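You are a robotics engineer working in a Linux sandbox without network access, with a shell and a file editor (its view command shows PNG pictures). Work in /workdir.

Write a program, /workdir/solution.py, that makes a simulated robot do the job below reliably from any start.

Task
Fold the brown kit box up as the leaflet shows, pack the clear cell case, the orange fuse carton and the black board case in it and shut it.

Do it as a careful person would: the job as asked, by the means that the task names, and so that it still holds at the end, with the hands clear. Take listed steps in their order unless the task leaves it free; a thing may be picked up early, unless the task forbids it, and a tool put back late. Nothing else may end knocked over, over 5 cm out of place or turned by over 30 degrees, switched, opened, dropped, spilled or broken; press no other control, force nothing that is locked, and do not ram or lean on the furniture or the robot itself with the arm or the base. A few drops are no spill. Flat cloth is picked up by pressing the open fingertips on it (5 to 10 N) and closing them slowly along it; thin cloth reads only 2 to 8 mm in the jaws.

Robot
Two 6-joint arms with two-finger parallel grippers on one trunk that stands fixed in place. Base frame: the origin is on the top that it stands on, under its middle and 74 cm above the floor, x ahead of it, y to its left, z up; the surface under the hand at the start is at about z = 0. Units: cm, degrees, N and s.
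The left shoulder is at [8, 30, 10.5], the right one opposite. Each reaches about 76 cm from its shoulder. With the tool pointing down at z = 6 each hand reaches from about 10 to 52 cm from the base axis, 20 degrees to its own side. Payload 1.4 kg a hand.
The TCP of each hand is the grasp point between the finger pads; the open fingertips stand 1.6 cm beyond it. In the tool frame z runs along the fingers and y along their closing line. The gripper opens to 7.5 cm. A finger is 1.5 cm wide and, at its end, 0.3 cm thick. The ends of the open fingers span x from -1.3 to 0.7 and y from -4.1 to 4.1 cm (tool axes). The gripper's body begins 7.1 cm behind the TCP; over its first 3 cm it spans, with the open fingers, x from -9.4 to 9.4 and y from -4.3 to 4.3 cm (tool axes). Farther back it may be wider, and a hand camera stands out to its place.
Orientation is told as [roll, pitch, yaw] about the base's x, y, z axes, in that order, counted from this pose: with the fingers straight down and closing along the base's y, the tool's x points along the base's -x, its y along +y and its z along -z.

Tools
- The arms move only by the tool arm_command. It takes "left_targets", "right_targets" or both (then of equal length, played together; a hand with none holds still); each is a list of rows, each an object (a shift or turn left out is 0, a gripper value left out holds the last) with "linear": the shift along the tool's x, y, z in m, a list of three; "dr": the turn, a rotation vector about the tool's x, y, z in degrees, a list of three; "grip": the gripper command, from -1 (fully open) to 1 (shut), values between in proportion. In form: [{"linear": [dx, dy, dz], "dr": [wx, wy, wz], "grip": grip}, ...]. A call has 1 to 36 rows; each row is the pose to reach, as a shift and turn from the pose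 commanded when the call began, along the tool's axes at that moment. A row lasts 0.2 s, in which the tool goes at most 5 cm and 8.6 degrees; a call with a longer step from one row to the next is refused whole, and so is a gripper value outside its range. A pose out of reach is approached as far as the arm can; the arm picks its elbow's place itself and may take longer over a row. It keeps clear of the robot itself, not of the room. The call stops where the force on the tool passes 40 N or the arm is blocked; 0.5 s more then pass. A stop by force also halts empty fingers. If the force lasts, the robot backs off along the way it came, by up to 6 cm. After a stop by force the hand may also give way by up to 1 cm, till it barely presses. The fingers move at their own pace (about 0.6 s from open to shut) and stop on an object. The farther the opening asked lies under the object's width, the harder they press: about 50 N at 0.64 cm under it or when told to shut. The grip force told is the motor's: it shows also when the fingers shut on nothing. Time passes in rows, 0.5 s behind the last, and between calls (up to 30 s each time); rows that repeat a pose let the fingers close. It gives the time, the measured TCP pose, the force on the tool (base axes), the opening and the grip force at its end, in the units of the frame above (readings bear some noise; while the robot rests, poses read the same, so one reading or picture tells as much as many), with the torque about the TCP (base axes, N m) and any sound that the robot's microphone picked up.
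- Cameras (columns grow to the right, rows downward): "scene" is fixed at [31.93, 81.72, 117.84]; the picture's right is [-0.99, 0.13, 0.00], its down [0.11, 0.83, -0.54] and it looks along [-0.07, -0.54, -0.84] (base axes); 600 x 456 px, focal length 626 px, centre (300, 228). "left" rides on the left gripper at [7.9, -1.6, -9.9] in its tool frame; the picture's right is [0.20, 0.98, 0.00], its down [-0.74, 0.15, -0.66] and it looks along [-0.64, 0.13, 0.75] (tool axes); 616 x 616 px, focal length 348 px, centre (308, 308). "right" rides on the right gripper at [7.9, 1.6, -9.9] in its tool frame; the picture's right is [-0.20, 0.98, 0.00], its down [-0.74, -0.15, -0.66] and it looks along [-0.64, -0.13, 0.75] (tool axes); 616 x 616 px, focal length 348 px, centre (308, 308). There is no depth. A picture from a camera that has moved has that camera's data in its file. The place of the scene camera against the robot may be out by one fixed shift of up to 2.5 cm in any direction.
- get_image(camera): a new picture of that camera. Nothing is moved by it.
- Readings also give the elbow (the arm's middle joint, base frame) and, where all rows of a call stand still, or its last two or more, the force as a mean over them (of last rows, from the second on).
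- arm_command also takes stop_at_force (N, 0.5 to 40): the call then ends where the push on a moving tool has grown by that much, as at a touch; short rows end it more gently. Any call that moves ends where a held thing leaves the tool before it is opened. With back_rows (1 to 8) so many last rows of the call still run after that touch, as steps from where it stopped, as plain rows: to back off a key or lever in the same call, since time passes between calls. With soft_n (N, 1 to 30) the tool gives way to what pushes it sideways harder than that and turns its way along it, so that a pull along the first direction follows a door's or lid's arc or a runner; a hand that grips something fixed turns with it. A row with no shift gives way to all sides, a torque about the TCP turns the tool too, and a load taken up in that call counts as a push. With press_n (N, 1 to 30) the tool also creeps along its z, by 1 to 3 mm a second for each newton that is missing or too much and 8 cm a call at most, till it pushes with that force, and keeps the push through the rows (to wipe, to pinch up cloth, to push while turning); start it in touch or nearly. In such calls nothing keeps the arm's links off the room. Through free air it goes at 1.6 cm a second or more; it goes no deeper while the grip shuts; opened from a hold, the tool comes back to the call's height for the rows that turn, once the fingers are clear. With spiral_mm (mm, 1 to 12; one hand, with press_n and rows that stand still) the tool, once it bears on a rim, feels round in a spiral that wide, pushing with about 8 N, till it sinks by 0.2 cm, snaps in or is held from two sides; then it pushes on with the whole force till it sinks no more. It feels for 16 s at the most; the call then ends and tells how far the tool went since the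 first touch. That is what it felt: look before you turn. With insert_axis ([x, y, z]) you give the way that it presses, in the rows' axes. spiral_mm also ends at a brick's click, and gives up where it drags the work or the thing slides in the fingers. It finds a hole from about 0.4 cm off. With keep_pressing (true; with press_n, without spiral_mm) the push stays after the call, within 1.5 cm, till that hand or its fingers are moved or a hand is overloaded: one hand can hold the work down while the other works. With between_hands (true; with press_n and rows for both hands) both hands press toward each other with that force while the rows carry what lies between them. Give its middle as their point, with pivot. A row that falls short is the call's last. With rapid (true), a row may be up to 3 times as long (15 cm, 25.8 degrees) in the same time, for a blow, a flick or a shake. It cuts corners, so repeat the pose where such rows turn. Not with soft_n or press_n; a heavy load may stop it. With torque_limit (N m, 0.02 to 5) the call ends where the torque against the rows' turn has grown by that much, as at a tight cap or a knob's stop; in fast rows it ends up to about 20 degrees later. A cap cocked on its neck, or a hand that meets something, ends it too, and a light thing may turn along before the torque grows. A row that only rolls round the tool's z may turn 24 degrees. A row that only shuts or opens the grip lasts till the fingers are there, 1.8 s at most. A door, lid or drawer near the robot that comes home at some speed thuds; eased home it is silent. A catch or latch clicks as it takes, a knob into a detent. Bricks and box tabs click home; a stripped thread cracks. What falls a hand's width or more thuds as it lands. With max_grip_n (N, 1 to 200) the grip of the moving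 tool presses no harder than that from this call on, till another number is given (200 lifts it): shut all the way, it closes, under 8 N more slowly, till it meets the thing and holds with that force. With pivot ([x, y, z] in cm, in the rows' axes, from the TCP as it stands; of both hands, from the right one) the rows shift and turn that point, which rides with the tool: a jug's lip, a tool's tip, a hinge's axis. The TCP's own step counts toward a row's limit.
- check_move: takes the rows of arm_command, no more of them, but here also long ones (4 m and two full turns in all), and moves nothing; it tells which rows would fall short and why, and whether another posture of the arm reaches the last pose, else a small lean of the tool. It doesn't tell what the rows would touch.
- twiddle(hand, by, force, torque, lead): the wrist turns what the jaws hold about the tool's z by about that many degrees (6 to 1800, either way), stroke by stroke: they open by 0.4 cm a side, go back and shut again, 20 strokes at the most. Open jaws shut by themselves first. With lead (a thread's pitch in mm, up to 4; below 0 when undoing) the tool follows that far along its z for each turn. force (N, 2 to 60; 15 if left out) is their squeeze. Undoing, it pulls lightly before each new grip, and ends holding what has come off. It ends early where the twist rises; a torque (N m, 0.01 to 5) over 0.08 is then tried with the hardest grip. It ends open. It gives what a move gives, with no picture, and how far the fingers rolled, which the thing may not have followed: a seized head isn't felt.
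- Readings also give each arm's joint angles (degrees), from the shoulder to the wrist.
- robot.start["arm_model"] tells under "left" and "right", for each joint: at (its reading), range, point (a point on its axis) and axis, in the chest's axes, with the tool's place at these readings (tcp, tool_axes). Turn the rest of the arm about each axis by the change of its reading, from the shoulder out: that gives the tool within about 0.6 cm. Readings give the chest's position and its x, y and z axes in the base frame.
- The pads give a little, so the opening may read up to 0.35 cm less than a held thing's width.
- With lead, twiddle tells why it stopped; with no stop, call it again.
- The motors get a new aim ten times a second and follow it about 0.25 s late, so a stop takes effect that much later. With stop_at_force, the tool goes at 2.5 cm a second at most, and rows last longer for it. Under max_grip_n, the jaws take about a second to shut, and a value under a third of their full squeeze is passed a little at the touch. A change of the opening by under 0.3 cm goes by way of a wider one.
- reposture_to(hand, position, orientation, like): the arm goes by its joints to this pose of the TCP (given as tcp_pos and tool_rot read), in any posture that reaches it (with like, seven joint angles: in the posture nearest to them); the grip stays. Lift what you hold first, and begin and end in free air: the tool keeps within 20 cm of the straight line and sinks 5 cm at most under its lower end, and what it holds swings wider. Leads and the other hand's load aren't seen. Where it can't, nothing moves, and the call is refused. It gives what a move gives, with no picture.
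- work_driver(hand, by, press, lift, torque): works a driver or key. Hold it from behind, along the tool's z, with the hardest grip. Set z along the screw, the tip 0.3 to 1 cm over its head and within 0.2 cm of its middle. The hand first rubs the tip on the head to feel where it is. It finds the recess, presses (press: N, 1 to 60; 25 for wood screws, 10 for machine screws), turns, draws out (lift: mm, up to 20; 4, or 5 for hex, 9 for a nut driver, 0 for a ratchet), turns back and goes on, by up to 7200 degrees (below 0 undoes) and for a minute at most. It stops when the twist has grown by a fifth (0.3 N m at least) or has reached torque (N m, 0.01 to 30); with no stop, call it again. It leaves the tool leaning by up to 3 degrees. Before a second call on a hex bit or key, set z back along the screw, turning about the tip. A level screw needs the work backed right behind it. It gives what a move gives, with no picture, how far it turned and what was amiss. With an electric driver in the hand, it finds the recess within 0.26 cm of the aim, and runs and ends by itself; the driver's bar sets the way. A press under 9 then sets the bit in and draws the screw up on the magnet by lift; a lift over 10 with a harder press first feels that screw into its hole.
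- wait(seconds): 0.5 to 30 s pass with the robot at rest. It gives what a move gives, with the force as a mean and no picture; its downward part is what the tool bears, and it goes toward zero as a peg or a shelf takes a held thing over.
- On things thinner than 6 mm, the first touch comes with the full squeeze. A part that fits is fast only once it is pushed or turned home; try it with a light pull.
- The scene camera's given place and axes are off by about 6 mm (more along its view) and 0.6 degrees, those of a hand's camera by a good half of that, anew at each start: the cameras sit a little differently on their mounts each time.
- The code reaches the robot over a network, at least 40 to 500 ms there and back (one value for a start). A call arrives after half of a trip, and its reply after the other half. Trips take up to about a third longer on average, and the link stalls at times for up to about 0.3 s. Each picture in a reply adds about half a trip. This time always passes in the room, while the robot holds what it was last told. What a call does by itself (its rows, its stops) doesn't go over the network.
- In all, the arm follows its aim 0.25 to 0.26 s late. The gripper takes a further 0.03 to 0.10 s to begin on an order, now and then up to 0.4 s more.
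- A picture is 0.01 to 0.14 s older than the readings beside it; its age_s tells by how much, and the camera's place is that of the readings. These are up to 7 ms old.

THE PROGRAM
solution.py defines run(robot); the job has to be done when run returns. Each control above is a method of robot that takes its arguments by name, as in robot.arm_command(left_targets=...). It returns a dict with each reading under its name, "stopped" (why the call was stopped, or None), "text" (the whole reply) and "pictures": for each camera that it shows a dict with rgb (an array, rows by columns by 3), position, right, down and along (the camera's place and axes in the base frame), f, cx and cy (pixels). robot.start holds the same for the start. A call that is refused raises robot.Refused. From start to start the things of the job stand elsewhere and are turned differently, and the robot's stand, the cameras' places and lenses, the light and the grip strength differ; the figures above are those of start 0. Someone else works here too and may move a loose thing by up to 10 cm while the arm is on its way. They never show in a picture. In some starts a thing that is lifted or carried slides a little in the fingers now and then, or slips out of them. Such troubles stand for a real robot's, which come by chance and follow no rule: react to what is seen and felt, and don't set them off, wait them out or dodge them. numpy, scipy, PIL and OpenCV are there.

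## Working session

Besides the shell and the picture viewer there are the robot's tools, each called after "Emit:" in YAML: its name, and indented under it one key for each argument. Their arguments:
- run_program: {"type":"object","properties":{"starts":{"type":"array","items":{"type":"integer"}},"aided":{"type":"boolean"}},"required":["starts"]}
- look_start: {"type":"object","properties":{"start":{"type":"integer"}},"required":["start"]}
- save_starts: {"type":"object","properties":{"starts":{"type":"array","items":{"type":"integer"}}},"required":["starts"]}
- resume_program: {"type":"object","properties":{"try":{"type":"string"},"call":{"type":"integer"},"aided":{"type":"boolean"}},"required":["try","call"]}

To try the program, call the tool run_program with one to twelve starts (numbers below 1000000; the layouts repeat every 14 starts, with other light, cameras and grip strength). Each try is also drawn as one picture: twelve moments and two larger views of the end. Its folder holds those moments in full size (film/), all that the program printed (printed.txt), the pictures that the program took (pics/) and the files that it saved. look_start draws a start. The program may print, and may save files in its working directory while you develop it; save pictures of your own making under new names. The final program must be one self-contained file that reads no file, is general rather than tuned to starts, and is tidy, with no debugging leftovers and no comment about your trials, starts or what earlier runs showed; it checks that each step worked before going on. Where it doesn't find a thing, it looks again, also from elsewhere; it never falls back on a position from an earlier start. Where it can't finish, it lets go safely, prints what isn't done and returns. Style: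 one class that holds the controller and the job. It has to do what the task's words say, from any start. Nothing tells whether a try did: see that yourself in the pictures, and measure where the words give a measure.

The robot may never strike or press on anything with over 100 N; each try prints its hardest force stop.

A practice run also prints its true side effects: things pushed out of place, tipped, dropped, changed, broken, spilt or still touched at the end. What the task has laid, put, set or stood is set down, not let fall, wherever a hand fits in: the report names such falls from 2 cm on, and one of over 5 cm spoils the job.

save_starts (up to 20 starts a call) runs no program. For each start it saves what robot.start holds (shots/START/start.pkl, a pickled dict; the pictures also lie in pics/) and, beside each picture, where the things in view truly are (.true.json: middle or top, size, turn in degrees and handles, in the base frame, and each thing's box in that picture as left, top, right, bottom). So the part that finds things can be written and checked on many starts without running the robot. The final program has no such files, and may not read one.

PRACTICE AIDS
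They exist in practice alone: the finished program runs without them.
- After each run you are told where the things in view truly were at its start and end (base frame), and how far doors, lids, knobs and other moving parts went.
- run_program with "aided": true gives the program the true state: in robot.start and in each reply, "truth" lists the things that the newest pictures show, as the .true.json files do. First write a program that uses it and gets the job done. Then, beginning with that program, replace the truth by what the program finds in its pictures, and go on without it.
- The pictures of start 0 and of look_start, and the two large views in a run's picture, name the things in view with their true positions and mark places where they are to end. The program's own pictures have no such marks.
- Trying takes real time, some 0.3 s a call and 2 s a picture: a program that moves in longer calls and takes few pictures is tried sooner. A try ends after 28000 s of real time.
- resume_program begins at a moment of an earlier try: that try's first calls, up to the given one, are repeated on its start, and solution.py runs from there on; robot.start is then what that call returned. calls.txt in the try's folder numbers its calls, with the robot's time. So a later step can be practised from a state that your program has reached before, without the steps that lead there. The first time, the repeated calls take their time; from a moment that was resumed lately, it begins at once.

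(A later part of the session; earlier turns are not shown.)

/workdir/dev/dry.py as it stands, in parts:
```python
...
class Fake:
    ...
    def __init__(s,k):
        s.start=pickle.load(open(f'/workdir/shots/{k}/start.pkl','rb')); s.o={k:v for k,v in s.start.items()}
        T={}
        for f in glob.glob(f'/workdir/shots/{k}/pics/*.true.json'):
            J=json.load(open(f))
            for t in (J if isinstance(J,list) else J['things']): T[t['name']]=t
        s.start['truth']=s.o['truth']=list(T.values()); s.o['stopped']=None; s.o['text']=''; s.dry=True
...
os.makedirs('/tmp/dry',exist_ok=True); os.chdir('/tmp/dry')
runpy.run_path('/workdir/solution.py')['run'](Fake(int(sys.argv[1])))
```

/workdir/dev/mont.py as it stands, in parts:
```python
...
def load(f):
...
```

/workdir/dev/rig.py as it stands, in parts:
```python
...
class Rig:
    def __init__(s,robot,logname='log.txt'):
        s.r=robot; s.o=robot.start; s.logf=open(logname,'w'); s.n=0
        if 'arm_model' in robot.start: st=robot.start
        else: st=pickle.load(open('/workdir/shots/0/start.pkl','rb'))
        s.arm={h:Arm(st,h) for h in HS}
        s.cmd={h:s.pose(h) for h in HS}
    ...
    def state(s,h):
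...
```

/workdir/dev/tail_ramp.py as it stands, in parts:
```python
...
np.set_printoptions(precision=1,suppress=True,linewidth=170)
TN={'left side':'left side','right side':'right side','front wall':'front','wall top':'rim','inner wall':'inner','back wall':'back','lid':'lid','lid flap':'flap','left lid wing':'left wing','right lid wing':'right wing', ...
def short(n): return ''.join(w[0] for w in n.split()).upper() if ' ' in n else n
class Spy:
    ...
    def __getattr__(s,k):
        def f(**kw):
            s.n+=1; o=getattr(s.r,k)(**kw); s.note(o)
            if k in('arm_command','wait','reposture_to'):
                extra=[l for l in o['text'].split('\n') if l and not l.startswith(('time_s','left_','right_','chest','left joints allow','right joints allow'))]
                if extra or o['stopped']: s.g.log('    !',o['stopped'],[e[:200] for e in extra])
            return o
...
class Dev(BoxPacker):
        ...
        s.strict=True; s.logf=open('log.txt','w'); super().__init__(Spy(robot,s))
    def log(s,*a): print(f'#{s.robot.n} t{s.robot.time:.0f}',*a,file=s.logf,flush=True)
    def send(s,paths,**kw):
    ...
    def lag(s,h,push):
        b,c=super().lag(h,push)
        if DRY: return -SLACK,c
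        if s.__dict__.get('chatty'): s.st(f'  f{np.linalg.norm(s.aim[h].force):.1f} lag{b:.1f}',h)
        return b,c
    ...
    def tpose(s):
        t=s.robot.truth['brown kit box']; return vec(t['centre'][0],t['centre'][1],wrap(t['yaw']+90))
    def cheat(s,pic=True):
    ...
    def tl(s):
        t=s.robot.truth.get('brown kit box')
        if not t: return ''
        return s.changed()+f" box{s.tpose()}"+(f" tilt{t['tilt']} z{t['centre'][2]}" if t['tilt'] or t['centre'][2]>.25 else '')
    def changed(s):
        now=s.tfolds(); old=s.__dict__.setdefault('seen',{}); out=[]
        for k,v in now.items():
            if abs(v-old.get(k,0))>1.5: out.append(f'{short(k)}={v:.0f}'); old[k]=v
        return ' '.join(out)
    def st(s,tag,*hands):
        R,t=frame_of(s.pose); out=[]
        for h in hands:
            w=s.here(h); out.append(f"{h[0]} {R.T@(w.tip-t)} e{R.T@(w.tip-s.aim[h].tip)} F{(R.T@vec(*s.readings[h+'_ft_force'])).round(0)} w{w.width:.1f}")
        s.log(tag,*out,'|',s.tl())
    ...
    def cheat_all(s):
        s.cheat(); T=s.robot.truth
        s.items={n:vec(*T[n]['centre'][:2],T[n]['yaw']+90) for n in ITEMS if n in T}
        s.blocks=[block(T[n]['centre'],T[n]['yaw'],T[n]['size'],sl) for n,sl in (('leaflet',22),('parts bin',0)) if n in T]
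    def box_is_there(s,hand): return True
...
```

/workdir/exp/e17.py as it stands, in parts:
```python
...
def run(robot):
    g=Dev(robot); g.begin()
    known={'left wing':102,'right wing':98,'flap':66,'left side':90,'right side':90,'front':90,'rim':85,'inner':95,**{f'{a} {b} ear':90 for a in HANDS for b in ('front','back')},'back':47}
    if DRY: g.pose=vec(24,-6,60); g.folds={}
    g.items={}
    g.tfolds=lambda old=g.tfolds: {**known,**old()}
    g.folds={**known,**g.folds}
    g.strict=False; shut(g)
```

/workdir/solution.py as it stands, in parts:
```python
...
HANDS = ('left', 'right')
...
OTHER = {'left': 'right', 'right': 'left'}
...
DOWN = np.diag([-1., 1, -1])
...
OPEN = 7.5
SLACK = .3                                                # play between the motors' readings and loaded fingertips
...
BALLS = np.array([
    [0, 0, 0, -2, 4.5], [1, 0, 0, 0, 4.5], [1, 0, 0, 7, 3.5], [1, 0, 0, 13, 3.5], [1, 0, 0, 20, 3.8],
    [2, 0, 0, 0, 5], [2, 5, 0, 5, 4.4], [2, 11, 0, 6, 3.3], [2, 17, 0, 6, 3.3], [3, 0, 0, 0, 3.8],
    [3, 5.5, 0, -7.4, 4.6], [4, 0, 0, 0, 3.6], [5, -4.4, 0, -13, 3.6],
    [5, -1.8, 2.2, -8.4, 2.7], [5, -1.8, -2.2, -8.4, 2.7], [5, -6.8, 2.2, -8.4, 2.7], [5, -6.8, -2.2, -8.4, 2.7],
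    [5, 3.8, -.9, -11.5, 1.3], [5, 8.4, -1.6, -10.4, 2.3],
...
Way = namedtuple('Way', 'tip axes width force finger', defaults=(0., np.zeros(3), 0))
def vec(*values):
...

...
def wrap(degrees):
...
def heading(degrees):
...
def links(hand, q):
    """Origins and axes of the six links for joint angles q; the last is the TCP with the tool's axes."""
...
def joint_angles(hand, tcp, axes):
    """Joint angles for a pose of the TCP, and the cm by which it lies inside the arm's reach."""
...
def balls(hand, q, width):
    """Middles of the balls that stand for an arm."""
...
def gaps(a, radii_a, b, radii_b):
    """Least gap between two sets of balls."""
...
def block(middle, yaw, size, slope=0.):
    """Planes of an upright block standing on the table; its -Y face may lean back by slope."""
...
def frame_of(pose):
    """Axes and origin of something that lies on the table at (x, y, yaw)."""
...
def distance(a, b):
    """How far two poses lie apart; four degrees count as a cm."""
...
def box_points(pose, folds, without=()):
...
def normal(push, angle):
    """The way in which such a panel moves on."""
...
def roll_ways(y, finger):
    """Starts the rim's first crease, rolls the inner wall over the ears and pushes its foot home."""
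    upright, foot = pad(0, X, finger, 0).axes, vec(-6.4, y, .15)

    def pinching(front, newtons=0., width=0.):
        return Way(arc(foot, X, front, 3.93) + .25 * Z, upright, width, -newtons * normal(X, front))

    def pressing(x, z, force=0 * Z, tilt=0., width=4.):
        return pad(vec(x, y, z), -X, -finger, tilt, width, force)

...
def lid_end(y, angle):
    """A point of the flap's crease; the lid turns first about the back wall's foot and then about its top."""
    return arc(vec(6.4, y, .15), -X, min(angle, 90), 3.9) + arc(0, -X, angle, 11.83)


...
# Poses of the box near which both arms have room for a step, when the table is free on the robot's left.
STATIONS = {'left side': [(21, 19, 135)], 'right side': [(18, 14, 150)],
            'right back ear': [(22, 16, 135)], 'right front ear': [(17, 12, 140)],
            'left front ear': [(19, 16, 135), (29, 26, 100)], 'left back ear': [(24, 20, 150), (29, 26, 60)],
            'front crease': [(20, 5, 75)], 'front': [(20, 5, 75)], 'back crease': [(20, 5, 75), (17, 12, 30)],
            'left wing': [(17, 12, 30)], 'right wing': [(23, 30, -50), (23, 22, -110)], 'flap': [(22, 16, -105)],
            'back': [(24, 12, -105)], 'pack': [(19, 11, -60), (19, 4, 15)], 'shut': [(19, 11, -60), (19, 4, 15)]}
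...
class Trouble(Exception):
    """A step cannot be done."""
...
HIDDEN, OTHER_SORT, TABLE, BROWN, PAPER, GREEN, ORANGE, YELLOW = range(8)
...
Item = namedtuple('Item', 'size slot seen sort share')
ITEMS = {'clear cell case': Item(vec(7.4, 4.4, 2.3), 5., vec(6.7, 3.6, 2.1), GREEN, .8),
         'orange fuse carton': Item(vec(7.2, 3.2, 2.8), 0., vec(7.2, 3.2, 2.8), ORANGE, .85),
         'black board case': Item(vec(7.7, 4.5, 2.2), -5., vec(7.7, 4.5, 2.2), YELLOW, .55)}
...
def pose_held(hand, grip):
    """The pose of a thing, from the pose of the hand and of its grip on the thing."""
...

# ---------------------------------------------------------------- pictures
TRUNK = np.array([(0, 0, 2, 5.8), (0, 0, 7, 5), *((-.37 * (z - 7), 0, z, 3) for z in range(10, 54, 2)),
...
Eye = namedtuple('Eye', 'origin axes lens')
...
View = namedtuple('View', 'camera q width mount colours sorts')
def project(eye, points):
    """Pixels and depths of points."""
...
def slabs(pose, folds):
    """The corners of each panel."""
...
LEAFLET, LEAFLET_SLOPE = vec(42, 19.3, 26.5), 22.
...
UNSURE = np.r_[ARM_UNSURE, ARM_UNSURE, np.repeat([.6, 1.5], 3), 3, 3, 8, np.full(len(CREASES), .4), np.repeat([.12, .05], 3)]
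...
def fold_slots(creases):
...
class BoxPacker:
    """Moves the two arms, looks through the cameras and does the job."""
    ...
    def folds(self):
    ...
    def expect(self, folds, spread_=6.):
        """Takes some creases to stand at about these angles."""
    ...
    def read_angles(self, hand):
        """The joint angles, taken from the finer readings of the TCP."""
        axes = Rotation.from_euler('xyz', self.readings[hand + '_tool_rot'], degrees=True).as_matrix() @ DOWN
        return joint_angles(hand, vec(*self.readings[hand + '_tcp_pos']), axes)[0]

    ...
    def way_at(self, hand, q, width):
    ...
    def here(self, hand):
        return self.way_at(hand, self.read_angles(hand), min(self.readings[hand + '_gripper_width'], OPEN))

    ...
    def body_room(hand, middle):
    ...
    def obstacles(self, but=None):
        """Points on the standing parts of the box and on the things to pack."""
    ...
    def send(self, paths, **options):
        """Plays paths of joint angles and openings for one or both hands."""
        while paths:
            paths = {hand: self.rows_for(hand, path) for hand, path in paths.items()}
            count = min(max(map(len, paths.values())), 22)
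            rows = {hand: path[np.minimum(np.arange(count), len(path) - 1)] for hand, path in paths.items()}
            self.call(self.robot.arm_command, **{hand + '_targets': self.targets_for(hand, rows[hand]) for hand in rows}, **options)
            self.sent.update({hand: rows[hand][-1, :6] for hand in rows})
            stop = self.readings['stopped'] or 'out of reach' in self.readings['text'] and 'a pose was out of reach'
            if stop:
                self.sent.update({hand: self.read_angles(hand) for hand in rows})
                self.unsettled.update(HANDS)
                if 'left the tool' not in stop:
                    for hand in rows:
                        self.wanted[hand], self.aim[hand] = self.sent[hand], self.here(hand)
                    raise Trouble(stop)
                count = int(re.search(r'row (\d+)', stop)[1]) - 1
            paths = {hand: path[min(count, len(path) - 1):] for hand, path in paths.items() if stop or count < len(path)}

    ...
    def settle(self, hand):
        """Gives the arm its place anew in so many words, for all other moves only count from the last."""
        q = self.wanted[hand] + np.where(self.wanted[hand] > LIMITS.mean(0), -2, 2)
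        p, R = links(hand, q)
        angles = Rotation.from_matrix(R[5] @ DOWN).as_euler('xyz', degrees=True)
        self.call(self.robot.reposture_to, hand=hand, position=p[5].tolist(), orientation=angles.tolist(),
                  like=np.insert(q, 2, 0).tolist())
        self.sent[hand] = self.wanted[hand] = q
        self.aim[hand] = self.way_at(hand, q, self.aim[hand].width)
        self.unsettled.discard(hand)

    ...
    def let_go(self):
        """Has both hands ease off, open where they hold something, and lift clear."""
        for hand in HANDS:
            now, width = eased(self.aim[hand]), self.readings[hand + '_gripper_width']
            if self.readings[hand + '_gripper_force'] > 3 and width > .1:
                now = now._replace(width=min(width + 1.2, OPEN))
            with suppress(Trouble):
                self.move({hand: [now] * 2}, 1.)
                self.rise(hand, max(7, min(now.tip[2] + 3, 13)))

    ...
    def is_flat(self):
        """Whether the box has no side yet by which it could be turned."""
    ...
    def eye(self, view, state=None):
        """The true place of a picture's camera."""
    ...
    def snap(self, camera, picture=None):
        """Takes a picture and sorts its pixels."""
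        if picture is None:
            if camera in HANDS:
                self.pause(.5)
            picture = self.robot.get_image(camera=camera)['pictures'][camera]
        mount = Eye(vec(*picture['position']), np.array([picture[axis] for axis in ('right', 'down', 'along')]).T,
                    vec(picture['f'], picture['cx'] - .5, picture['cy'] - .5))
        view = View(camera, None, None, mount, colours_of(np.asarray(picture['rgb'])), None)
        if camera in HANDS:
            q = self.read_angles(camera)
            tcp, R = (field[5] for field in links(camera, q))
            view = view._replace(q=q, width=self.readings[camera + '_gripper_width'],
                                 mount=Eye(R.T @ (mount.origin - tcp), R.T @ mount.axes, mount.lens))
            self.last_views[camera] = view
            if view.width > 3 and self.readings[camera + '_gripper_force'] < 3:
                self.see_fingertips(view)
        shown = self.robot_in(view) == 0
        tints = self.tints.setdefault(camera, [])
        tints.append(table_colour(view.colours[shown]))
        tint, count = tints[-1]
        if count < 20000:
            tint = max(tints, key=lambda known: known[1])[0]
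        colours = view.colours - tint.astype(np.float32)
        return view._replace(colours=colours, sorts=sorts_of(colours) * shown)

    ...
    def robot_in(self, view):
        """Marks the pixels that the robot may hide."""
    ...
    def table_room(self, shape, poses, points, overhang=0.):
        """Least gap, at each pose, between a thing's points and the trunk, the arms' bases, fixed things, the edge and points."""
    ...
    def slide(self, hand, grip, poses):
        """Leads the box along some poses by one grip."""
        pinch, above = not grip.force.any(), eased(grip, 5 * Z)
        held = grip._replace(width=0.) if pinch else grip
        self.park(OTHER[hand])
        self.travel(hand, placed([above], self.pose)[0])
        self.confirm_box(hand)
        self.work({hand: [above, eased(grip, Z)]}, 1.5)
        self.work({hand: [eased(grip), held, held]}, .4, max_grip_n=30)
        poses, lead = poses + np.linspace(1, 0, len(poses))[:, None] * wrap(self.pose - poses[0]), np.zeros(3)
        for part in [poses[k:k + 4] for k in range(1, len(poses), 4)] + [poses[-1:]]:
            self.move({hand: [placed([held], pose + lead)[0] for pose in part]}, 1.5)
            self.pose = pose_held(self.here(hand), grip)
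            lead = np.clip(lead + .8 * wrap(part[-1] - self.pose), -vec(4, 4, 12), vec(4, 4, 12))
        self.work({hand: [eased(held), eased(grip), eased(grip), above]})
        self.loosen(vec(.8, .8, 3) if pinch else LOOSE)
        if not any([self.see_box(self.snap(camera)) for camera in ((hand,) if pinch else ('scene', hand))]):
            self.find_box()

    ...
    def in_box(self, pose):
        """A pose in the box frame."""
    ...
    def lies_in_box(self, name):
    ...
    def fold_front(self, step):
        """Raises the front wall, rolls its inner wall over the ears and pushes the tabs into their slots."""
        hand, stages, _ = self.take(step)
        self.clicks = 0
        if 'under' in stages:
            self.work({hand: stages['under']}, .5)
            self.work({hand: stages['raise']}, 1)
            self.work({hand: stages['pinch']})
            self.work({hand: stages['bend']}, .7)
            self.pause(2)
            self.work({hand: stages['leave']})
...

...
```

```bash
cd /workdir; mv dev/tail.py dev/tail_old.py; cat > dev/tail.py <<'E'

import pickle, time, os, sys, linecache, traceback
np.set_printoptions(precision=1,suppress=True,linewidth=200)
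TN={'left side':'left side','right side':'right side','front wall':'front','wall top':'rim','inner wall':'inner','back wall':'back','lid':'lid','lid flap':'flap','left lid wing':'left wing','right lid wing':'right wing',**{f'{a} {b} ear':f'{a} {b} ear' for a in HANDS for b in ('front','back')}}
def short(n): return ''.join(w[0] for w in n.split()).upper() if ' ' in n else n
class Spy:
    def __init__(s,r,g): s.r=r; s.g=g; s.start=r.start; s.Refused=r.Refused; s.n=0; s.pics=0; s.truth={}; s.note(r.start)
    def note(s,o):
        s.time=o.get('time_s',getattr(s,'time',0))
        for t in o.get('truth') or []: s.truth[t['name']]=t
    def __getattr__(s,k):
        def f(**kw):
            s.n+=1; o=getattr(s.r,k)(**kw); s.note(o); s.pics+=k=='get_image'
            if k in('arm_command','wait','reposture_to'):
                extra=[l for l in o['text'].split('\n') if l and not l.startswith(('time_s','left_','right_','chest','left joints allow','right joints allow'))]
                if extra or o['stopped']: s.g.log('    !',[e[:150] for e in extra],o['left_ft_force'],o['right_ft_force'])
            return o
        return f
class Dev(BoxPacker):
    last_step=None; first_step=None
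    def __init__(s,robot):
        s.logf=open('log.txt','w'); s.dry=getattr(robot,'__dict__',{}).get('dry'); s.aided=bool(robot.start.get('truth')); s.records=[]; super().__init__(Spy(robot,s))
    def log(s,*a): print(f'#{s.robot.n} t{s.robot.time:.0f}',*a,file=s.logf,flush=True)
    def tfolds(s): return {TN[n[14:]]:t['now'] for n,t in s.robot.truth.items() if 'now' in t and n[14:] in TN}
    def tpose(s):
        t=s.robot.truth.get('brown kit box'); return vec(t['centre'][0],t['centre'][1],wrap(t['yaw']+90)) if t else 0*Z
    def titem(s,n):
        t=s.robot.truth.get(n); return vec(*t['centre'][:2],t['yaw']+90) if t else 0*Z
    def tl(s):
        t=s.robot.truth.get('brown kit box')
        if not t: return ''
        now=s.tfolds(); old=s.__dict__.setdefault('seen',{}); out=[]
        for k,v in now.items():
            if abs(v-old.get(k,0))>1.5: out.append(f'{short(k)}={v:.0f}'); old[k]=v
        if distance(s.tpose(),old.get('pose',0*Z))>.35: old['pose']=s.tpose(); out.append(f'box{s.tpose()}')
        return ' '.join(out)+(f" tilt{t['tilt']} z{t['centre'][2]}" if t['tilt'] or t['centre'][2]>.25 else '')
    def st(s,tag,*hands):
        R,t=frame_of(s.pose); out=[]
        for h in hands:
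            w=s.here(h); out.append(f"{h[0]} {R.T@(w.tip-t)} e{R.T@(w.tip-s.aim[h].tip)} F{(R.T@vec(*s.readings[h+'_ft_force'])).round(0)} w{w.width:.1f}")
        s.log(tag,*out,'|',s.tl())
    def tag(s):
        f=sys._getframe(2); m=re.findall(r"stages\['(.*?)'\]",linecache.getline(f.f_code.co_filename,f.f_lineno))
        return '  '+('+'.join(m) or f.f_code.co_name)
    def work(s,ways,*a,**k): tag=s.tag(); super().work(ways,*a,**k); s.st(tag,*ways)
    def follow(s,h,*a,**k): tag=s.tag(); super().follow(h,*a,**k); s.st(tag+f' f{np.linalg.norm(s.aim[h].force):.0f}',h)
    def lag(s,h,push):
        b,c=super().lag(h,push)
        return (-SLACK if s.dry else b),c
    def snap(s,c,p=None):
        v=super().snap(c,p); s.records.append(dict(n=s.robot.n,pic=s.robot.pics,camera=c,state=s.state.copy(),doubt=s.doubt.astype(np.float32),tpose=s.tpose(),tfolds=s.tfolds(),
            readings={k:x for k,x in s.readings.items() if k not in('pictures','truth','text','arm_model')})); return v
    def fit_guesses(s,*a): s.fit=super().fit_guesses(*a); return s.fit
    def rel(s):
        return wrap(s.pose-s.tpose()) if s.aided else s.pose
    def see_box(s,v,g=()):
        p=s.pose; r=super().see_box(v,g); s.log('  see',v.camera,r,s.fit.right,s.fit.wrong,'d',wrap(s.pose-p),'err',s.rel(),{short(k):round(s.folds[k]) for k in (g[0] if g else ())} or ''); return r
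    def search_box(s,v,*a): r=super().search_box(v,*a); s.log('  search',v.camera,r,s.pose,'err',s.rel()); return r
    def map_table(s): r=super().map_table(); s.log('  map',r,len(s.blocks)); return r
    def calibrate(s,h,*a):
        r=super().calibrate(h,*a)
        if r is not None: s.log('CAL',h,r,s.errors[h][:6],s.errors[h][12:21])
        return r
    def see_item(s,n,v,*a):
        r=super().see_item(n,v,*a); d=r[1]-s.titem(n) if r[0] else 0*Z; d[2]=wrap(2*d[2])/2; s.log('  item',n.split()[1],v.camera,round(r[0],2),'err',d); return r
    def station(s,step,*a):
        t=time.process_time(); r=super().station(step,*a); s.log('  station',step,round(r[0],2),r[1],f'cpu{time.process_time()-t:.1f}'); return r
    def bring(s,step,*a):
        p=super().bring(step,*a); w=next(iter(p.stages.values()))[0] if p.stages else None
        s.log('PLAN',step,s.pose,round(p.room,1),p.hand,*((w.tip,w.axes[:,2],w.finger) if w else ()),*[f'hold{h.tip}{h.axes[:,2]}' for h in (p.holds if isinstance(p.holds,list) else [])]); return p
    def slide(s,h,grip,poses):
        s.log(' slide',h,grip.tip,grip.axes[:,2],len(poses),poses[-1])
        if s.dry: s.robot.r.sliding=h
        try: super().slide(h,grip,poses)
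        finally:
            if s.dry: s.robot.r.sliding=None
    def carry(s,n,goal,**k):
        s.log('CARRY',n,s.items[n],goal); super().carry(n,goal,**k)
        R,t=frame_of(s.tpose()); T=s.robot.truth.get(n)
        if T: s.log('  lies',s.in_box(s.items[n]) if k else s.items[n],'truly',R.T@(vec(*T['centre'])-t) if k else T['centre'],wrap(2*(T['yaw']+90-s.tpose()[2]))/2,T['tilt'])
    def holds_item(s,n,h): s.log('  jaws',h,s.readings[h+'_gripper_width'],s.here(h).tip); return super().holds_item(n,h)
    def let_go(s): s.log('LET GO',repr(sys.exc_info()[1])); super().let_go()
    def inspect(s,h,guesses):
        if s.dry and sys._getframe(1).f_code.co_name!='achieve': s.robot.r.fold(guesses[0])
        super().inspect(h,guesses)
        if s.aided: s.robot.get_image(camera='scene')
        T=s.tfolds(); s.log('SAW',*[f'{short(k)} {s.folds[k]:.0f}/{T.get(k,-99):.0f}±{np.sqrt(s.doubt[i,i]):.1f}' for k,i in zip(guesses[0],fold_slots(guesses[0]))],'|',s.tl())
    def achieve(s,step,action,done,**k):
        s.count=s.__dict__.get('count',0)+1
        if s.first_step and s.count<s.first_step: return
        if not s.dry:
            pickle.dump({k:v for k,v in s.__dict__.items() if k in KEEP}|{'last':{h:tuple(v._replace(mount=tuple(v.mount),colours=v.colours.shape)) for h,v in s.last_views.items()}},open(f'ckpt{s.count:02d}_{s.robot.n}.pkl','wb'))
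        s.log('STEP',s.count,step,action.__name__,f'cpu{time.process_time():.0f} pics{s.robot.pics}')
        if s.last_step and s.count>s.last_step: raise Trouble('end of test')
        super().achieve(step,action,done,**k)
    def restore(s,path):
        d=pickle.load(open(path,'rb')); s.state[:]=d.pop('state'); s.first_step=d.pop('count')
        for h,v in d.pop('last').items(): v=View(*v); s.last_views[h]=v._replace(mount=Eye(*v.mount),colours=np.zeros(v.colours,np.uint8))
        s.__dict__.update(d); s.aim={h:s.way_at(h,s.wanted[h],min(OPEN,s.readings[h+'_gripper_width'])) for h in HANDS}; s.survey=lambda:None
    def do_job(s):
        try: super().do_job()
        except Exception: s.log('CRASH',traceback.format_exc()); print('CRASH',traceback.format_exc()[-600:])
        s.log('END',f'cpu{time.process_time():.0f} pics{s.robot.pics}',s.tl())
        if not s.dry: pickle.dump(s.records,open('records.pkl','wb'))
KEEP='state doubt sent wanted trailing unsettled tints table blocks items packed mirror clicks count'.split()
def run(robot): Dev(robot).do_job()
E
cat > dev/build.sh <<'E'
#!/bin/bash
# build.sh [experiment.py|dev]: with an argument, adds the dev tail
cd /workdir
if [ "$1" = dev ]; then cat src/*.py dev/tail.py > solution.py; elif [ -n "$1" ]; then cat src/*.py dev/tail.py "$1" > solution.py; else cat src/*.py > solution.py; fi
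python3 -c "import ast;ast.parse(open('solution.py').read())"
E
cat > dev/sim.py <<'E'
"""dry run on a kinematic stand-in with drawn pictures: python3 dev/sim.py START [file]; log in /tmp/dry/START/log.txt"""
import sys,os,pickle,json,glob,time
os.environ['OMP_NUM_THREADS']='1'
K=int(sys.argv[1]); SRC=sys.argv[2] if len(sys.argv)>2 else '/workdir/solution.py'
os.makedirs(f'/tmp/dry/{K}',exist_ok=True); os.chdir(f'/tmp/dry/{K}'); open('sol.py','w').write(open(SRC).read())
exec(compile(open('sol.py').read(),'sol.py','exec')); cv2.setNumThreads(1)
LEAF={0:(49.3,-5.3,-136),1:(62,9,-130),2:(55.9,4.2,-139),3:(49.4,-1.8,-125),4:(58,10,-138),5:(61,9.6,-133),6:(53.1,-4,-133),7:(58,5,-135),8:(64,9.5,-146),9:(54.7,-15.6,-85),10:(53.8,-17.4,-83),11:(50.7,1.1,-126),12:(54.7,8.8,-142),13:(57.4,5.5,-141)}
def truths(k):
    T={}
    for f in glob.glob(f'/workdir/shots/{k}/pics/*.true.json'):
        J=json.load(open(f))
        for t in (J if isinstance(J,list) else J['things']): T[t['name']]=t
    return T
class Sim:
    class Refused(Exception): pass
    def __init__(s,k):
        s.start=pickle.load(open(f'/workdir/shots/{k}/start.pkl','rb')); s.o=dict(s.start); s.dry=True; s.sliding=None; s.held={}; s.rs=np.random.RandomState(k)
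        T={}
        for j in range(k%14,28,14): T.update(truths(j))
        s.W=W=BoxPacker(s); W.state[:60]+=UNSURE[:60]*s.rs.normal(size=60)*.7
        b=T['brown kit box']; W.pose=vec(*b['centre'][:2],b['yaw']+90); W.items={n:vec(*T[n]['centre'][:2],T[n]['yaw']+90) for n in ITEMS}
        s.leaf=vec(*LEAF[k%14]); t=T.get('parts bin'); s.bin=(vec(*t['centre'][:2],t['yaw']),vec(*t['size'])) if t else None
        W.blocks=[block(s.leaf,s.leaf[2],LEAFLET,22)]+([block(s.bin[0],s.bin[0][2],s.bin[1])] if t else [])
        if k%14 in (9,10): s.top=np.array([(-8,42,0),(66,42,0),(66,-75,0),(-8,-75,0)],float); s.wall=s.top[1:3]
        else: u,v=heading(-45),heading(45); s.top=np.array([a*u+b*v for a,b in ((-21.5,-32),(-21.5,92),(46,92),(46,-32))]); s.wall=s.top[2:]
        s.mounts={}
        for c,p in s.start['pictures'].items():
            m=Eye(vec(*p['position']),np.array([p[a] for a in('right','down','along')]).T,vec(p['f'],p['cx']-.5,p['cy']-.5))
            if c in HANDS: t,R=(f[5] for f in links(c,W.read_angles(c))); m=Eye(R.T@(m.origin-t),R.T@m.axes,m.lens)
            s.mounts[c]=m,np.asarray(p['rgb']).shape
        s.o.update(stopped=None,text=''); s.cmd={h:7.5 for h in HANDS}; s.worst=0; s.cpu=0
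        s.start=s.reply(); s.start['pictures']={c:s.draw(c) for c in s.mounts}
    def reply(s):
        W=s.W; s.W.readings=s.o
        s.o['truth']=[dict(name='brown kit box',centre=[*W.pose[:2],.2],yaw=W.pose[2]-90,tilt=0)]+[dict(name='brown kit box '+k,now=W.folds[v]) for k,v in TN.items()]+[dict(name=n,centre=[*p[:2],1],yaw=p[2]-90,tilt=0) for n,p in W.items.items()]
        return dict(s.o)
    def fold(s,f):
        s.W.expect({k:v+s.rs.normal()*(1 if v>80 else 2) for k,v in f.items()})
    def draw(s,c):
        W=s.W; m,shape=s.mounts[c]; q=W.read_angles(c) if c in HANDS else None; w=s.o[c+'_gripper_width'] if c in HANDS else None
        view=View(c,q,w,m,None,None); eye=W.eye(view); im=np.full(shape,(200,200,195),np.uint8); L=[]
        def poly(P,col,e=eye):
            d=(P-e.origin)@e.axes[:,2]
            if d.max()<1: return
            P=np.vstack([P[d>1]]+[a+(b-a)*(1-da)/(db-da) for a,da in zip(P[d<=1],d[d<=1]) for b,db in zip(P[d>1],d[d>1])])
            cv2.fillConvexPoly(im,cv2.convexHull(np.round(np.clip(project(e,P)[0],-6e4,6e4)*8).astype(np.int32)),col,cv2.LINE_8,3)
        poly(s.top,(125,155,190)); poly(np.vstack([s.wall,s.wall+60*Z]),(170,172,170))
        def solid(pose,size,z=0): R,t=frame_of(pose); return np.array(list(product((-.5,.5),(-.5,.5),(0,1))))*size@R.T+t+z*Z
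        R,t=frame_of(s.leaf); poly(np.array([(x,y,z) for x in(-21,21) for y,z in((-9.65,0),(1,26.5))])@R.T+t,(225,220,205))
        if s.bin: poly(solid(*s.bin),(120,120,118))
        for P in slabs(W.pose,W.folds): L.append((1e3 if P[:,2].max()<.6 else np.linalg.norm(P.mean(0)-eye.origin),P,(175,140,115)))
        for n,p in W.items.items():
            z=next((W.here(h).tip[2]-g[2] for h,g in s.held.items() if g[0]==n),0.); P=solid(p,ITEMS[n].seen,z)
            L.append((np.linalg.norm(P.mean(0)-eye.origin),P,{GREEN:(100,165,110),ORANGE:(225,105,50),YELLOW:(205,190,50)}[ITEMS[n].sort]))
        for _,P,col in sorted(L,key=lambda l:-l[0]): poly(P,col)
        W.aim={h:W.aim[h]._replace(width=s.o[h+'_gripper_width']) for h in HANDS}
        mask=cv2.erode(W.robot_in(view._replace(colours=im)),np.ones((7,7)))
        im[mask>0]=(35,35,35); im=cv2.GaussianBlur(im,(0,0),.6)
        if c in HANDS: t,R=(f[5] for f in links(c,q)); m=Eye(t+R@m.origin,R@m.axes,m.lens)
        if os.environ.get('PICS'): cv2.imwrite(f"p{s.o['time_s']:07.1f}{c}.png",im[...,::-1])
        return dict(rgb=im,position=m.origin,right=m.axes[:,0],down=m.axes[:,1],along=m.axes[:,2],f=m.lens[0],cx=m.lens[1]+.5,cy=m.lens[2]+.5)
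    def arm_command(s,**kw):
        W=s.W; W.readings=s.o; s.o['text']=''
        for h in HANDS:
            rows=kw.get(h+'_targets')
            if not rows: continue
            assert len(rows)<=36
            p=np.array(s.o[h+'_tcp_pos']); R=Rotation.from_euler('xyz',s.o[h+'_tool_rot'],degrees=True).as_matrix()@DOWN
            L=np.array([[0,0,0]]+[r['linear'] for r in rows])*100; assert np.linalg.norm(np.diff(L,axis=0),axis=1).max()<5,'step'
            A=Rotation.from_rotvec([[0,0,0]]+[r['dr'] for r in rows],degrees=True); assert (A[:-1].inv()*A[1:]).magnitude().max()<np.radians(8.6),'turn'
            q=joint_angles(h,p+L[1:]@R.T,R@A[1:].as_matrix())[0]+W.errors[h][:6]; B=balls(h,q,0.); o=OTHER[h]
            g={'arms':gaps(B,BALLS[:,4],balls(o,W.read_angles(o)+W.errors[o][:6],0.),BALLS[:,4]).min(),'body':W.body_room(h,B).min(),'block':min(((B[:,4:]@n.T-d).max(-1)-BALLS[4:,4]).min() for n,d in W.blocks)}
            for k,v in g.items():
                if v<-.8: s.o['text']+=f'HIT {h} {k} {v:.1f}\n'
            w=(1-rows[-1]['grip'])*3.75; n=len(rows)
            s.o[h+'_tcp_pos']=list(p+R@L[-1]); s.o[h+'_tool_rot']=list(Rotation.from_matrix(R@A[-1].as_matrix()@DOWN).as_euler('xyz',degrees=True))
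            now=W.here(h); flat=W.is_flat()
            if h in s.held and (w>s.cmd[h]+.1 or s.held[h][0]=='box' and flat and now.tip[2]>-.3): del s.held[h]
            if h not in s.held:
                def grip(pose): R,t=frame_of(pose); return Way(R.T@(now.tip-t),R.T@now.axes)
                if s.sliding==h and (now.tip[2]<-.3 if flat else w<.1): s.held[h]='box',grip(W.pose),0
                elif w<.1<s.cmd[h]:
                    for name,pose in W.items.items():
                        g=grip(pose)
                        if np.abs(g.tip[:2]).max()<1.8 and g.tip[2]<2: s.held[h]=name,g._replace(tip=g.tip*vec(1,0,1)),g.tip[2]; s.o['text']+=f'grasp at {g.tip}\n'
            if h in s.held:
                name,g,_=s.held[h]
                if name=='box':
                    new=pose_held(now,g); gap=W.table_room(box_points((0,0,0),W.folds),new[None],W.obstacles('box')*vec(1,1,0) if not W.lies_in_box('clear cell case') else [],9)[0]
                    if gap<-.5: s.o['text']+=f'HIT box {gap:.1f} at {new}\n'
                    for m in ITEMS:
                        if W.lies_in_box(m): r=W.in_box(W.items[m]); R,t=frame_of(new); W.items[m]=R@(r*vec(1,1,0))+t+(r[2]+new[2])*Z
                    W.pose=new
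                else: W.items[name]=pose_held(now,g)
            s.cmd[h]=w; has=h in s.held and s.held[h][0]!='box'; s.o[h+'_gripper_width']=ITEMS[s.held[h][0]].size[1]-.2 if has else w; s.o[h+'_gripper_force']=25*has
        if kw.get('max_grip_n')==200 and 70<W.folds['left front ear'] and 6<W.folds['front']<70: s.o['text']+='heard: click, click'
        s.o['time_s']+=.2*n+.7
        return s.reply()
    def reposture_to(s,hand,position,orientation,like=None): s.o[hand+'_tcp_pos']=position; s.o[hand+'_tool_rot']=orientation; s.o['time_s']+=2; s.o['text']=''; return s.reply()
    def wait(s,seconds): s.o['time_s']+=seconds; s.o['text']=''; return s.reply()
    def get_image(s,camera): s.o['time_s']+=.3; return {**s.reply(),'pictures':{camera:s.draw(camera)}}
if os.environ.get('PROF'):
    import cProfile; cProfile.run('run(Sim(K))','prof')
else: run(Sim(K))
E
bash dev/build.sh dev; time PICS=1 PROF=1 python3 dev/sim.py 0; cut -c1-200 /tmp/dry/0/log.txt | head -70
```

```text
black board case: no hand can carry the black board case
Not done: the step "front" and those after it, because it did not succeed in 5 tries.
#0 t0   search scene True [ 17.1  15.6 -10.9] err [1.3 0.4 0.1]
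#0 t0   map True 3
#5 t10   see scene True 130 0 d [-0.2  0.2  0. ] err [1.2 0.5 0.1] 
#5 t10   map True 3
#5 t10   item cell scene 1.35 err [ 1.1  0.5 -0.5]
#5 t10   item cell scene 1.35 err [ 1.1  0.5 -0.5]
#5 t10   item fuse scene 1.17 err [1.1 0.6 6. ]
#5 t10   item fuse scene 1.17 err [1.1 0.6 6. ]
#5 t10   item board scene 1.89 err [1.3 0.6 1.5]
#5 t10   item board scene 0.81 err [ 1.7  0.4 -3. ]
#8 t14   see left True 46 2 d [-0.5 -0.9  0. ] err [ 0.7 -0.4  0.2] 
#11 t17   see left True 91 1 d [-0.3 -0.1  0.3] err [ 0.3 -0.4  0.5] 
#15 t26   see left True 68 0 d [-0.1 -0.  -0.2] err [ 0.3 -0.4  0.3] 
#19 t34   see left True 108 0 d [-0.2  0.1  0.1] err [ 0.1 -0.4  0.4] 
#22 t36   see left True 97 0 d [ 0. -0.  0.] err [ 0.1 -0.4  0.4] 
#25 t39   see left True 79 1 d [ 0. -0. -0.] err [ 0.1 -0.4  0.4] 
#25 t39 CAL left True [0.3 0.4 1.4 4.4 2.6 0.6] [ 0.4 -0.4 -0.2  0.1  0.1 -0.   0.3 -0.3 -0. ]
#25 t39   map True 3
#25 t39   item cell scene 1.34 err [ 0.1 -0.3  1. ]
#25 t39   item cell scene 1.34 err [ 0.1 -0.3  1. ]
#25 t39   item fuse scene 1.19 err [ 0.1 -0.1  2.5]
#25 t39   item fuse scene 1.19 err [ 0.1 -0.1  2.5]
#25 t39   item board scene 1.89 err [ 0.5 -0.3  0. ]
#25 t39   item board scene 0.81 err [ 0.6 -0.4 -2. ]
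#25 t39 STEP 1 clear cell case set_aside cpu4 pics7
#25 t39 CARRY clear cell case [ 25.4  37.5 109. ] [51.  41.  13.7]
#29 t49   see left True 51 0 d [ 0. -0.  0.] err [ 0.2 -0.4  0.4] 
#29 t49 CAL left True [0.3 0.4 1.4 4.4 2.6 0.6] [ 0.4 -0.4 -0.2  0.1  0.1  0.   0.3 -0.3 -0. ]
#32 t54   item cell left 1.27 err [-0.1 -0.3  0. ]
#34 t57     ! ['grasp at [-0.2  0.1  0.5]'] [0.3, -0.8, 1.0] [-0.7, 0.8, 0.6]
#34 t57   jaws left 4.2 [25.1 37.7  0.5]
#35 t62   jaws left 4.2 [50.9 40.9  2.6]
#42 t70   item cell left 1.27 err [-0.1 -0.1  0.4]
#42 t70   lies [ 51.2  41.1 194.5] truly [np.float64(51.216449169568925), np.float64(41.18484796855205), 1] 25.131255308991555 0
#42 t70 STEP 2 orange fuse carton set_aside cpu7 pics10
#42 t70 CARRY orange fuse carton [ 34.8  30.9 126.5] [37.  45.  25.8]
#45 t73   item fuse left 1.18 err [-0.  -0.2 -0.5]
#47 t77     ! ['grasp at [-0.1  0.1  0.7]'] [0.3, -0.8, 1.0] [-0.7, 0.8, 0.6]
#47 t77   jaws left 3.0 [34.6 30.8  0.8]
#49 t83   jaws left 3.0 [37.2 45.4  3.7]
#56 t91   item fuse left 1.17 err [-0.1 -0.2  0. ]
#56 t91   lies [ 36.8  45.4 207.5] truly [np.float64(36.937724948157765), np.float64(45.56460826250175), 1] 38.458228640781414 0
#56 t91 STEP 3 black board case set_aside cpu12 pics12
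#56 t91 CARRY black board case [  9.5 -11.1 104. ] [-17.  -13.  143.5]
#56 t91 LET GO Trouble('no hand can carry the black board case')
#62 t100   search scene True [ 16.   14.9 -10.8] err [ 0.2 -0.3  0.2]
#62 t100   station left side 1.38 [ 22.   16.5 -10.8] cpu0.2
#62 t100   station right side 0.82 [ 23.5  18.  -10.8] cpu1.5
#62 t100 STEP 4 left side fold_side cpu18 pics13
#65 t103   see left True 79 0 d [-0.  -0.1  0.2] err [ 0.2 -0.4  0.4] 
#68 t105   see left True 86 0 d [-0.  0. -0.] err [ 0.1 -0.4  0.4] 
#68 t105 CAL left True [0.3 0.4 1.4 4.4 2.6 0.6] [ 0.4 -0.4 -0.2  0.1  0.2 -0.   0.3 -0.3 -0. ]
#73 t117   see right True 71 0 d [-0.1 -0.  -0.1] err [ 0.  -0.5  0.3] 
#77 t124   see right True 85 0 d [0.2 0.1 0.2] err [ 0.2 -0.4  0.5] 
#81 t131   see right True 153 0 d [-0.  -0.1  0. ] err [ 0.2 -0.5  0.6] 
#81 t131 CAL right True [-0.3  0.6  1.6  0.6  0.4 -0.8] [-0.6 -0.9 -0.2 -0.   0.1 -0.3 -0.7 -0.7 -0.1]
#81 t131   station left side 1.38 [ 22.   16.5 -10.4] cpu0.2
#81 t131  slide left [4.5 0.  0.3] [ 0.  0. -1.] 6 [ 22.   16.5 -10.4]
#87 t145   see left True 43 0 d [ 0. -0. -0.] err [ 0.2 -0.5  0.6] 
#88 t147   slide l [ 4.3 -0.1  0.9] e[-0.2 -0.1 -0.4] F[ 0. -1.  1.] w7.5 | box[ 15.8  15.2 -11. ]
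#89 t149   slide l [ 3.2  0.5 -1.1] e[-1.3  0.5 -1.4] F[ 0. -1.  1.] w7.5 | 
#93 t155   slide l [ 4.4 -0.2  5.7] e[-0.1 -0.2  0.4] F[ 0. -1.  1.] w7.5 | box[ 22.8  16.2 -10.8]
#94 t155   see scene True 136 0 d [ 1.1 -0.8 -0. ] err [ 0.2 -0.4  0.4] 
#96 t156   see left True 40 0 d [0.1 0.  0.1] err [ 0.2 -0.4  0.5] 
#96 t156 PLAN left side [ 23.   15.8 -10.3] 2.0 left [ 3.  12.2  3.4] [ 0.  -0.1 -1. ] 1 hold[ 3.  -7.3  0.3][ 0.   0.2 -1. ]
#101 t171   see right True 67 0 d [-0. -0. -0.] err [ 0.2 -0.4  0.4] 
#102 t172   take r [ 3.  -7.4  0.7] e[-0.  -0.1 -0.6] F[-1.  1.  1.] w0.0 | 
#103 t176   take r [ -0.5 -14.3  -7.8] e[-3.5 -6.9 -8.1] F[-1.  1.  1.] w0.0 | 
#106 t179   see left True 47 0 d [-0. -0.  0.] err [ 0.2 -0.4  0.5] 
#107 t180   take l [ 3.  12.   3.1] e[-0.  -0.2 -0.3] F[ 0. -1.  1.] w4.5 | 
real	0m55.661s
user	0m54.632s
sys	0m0.912s
```

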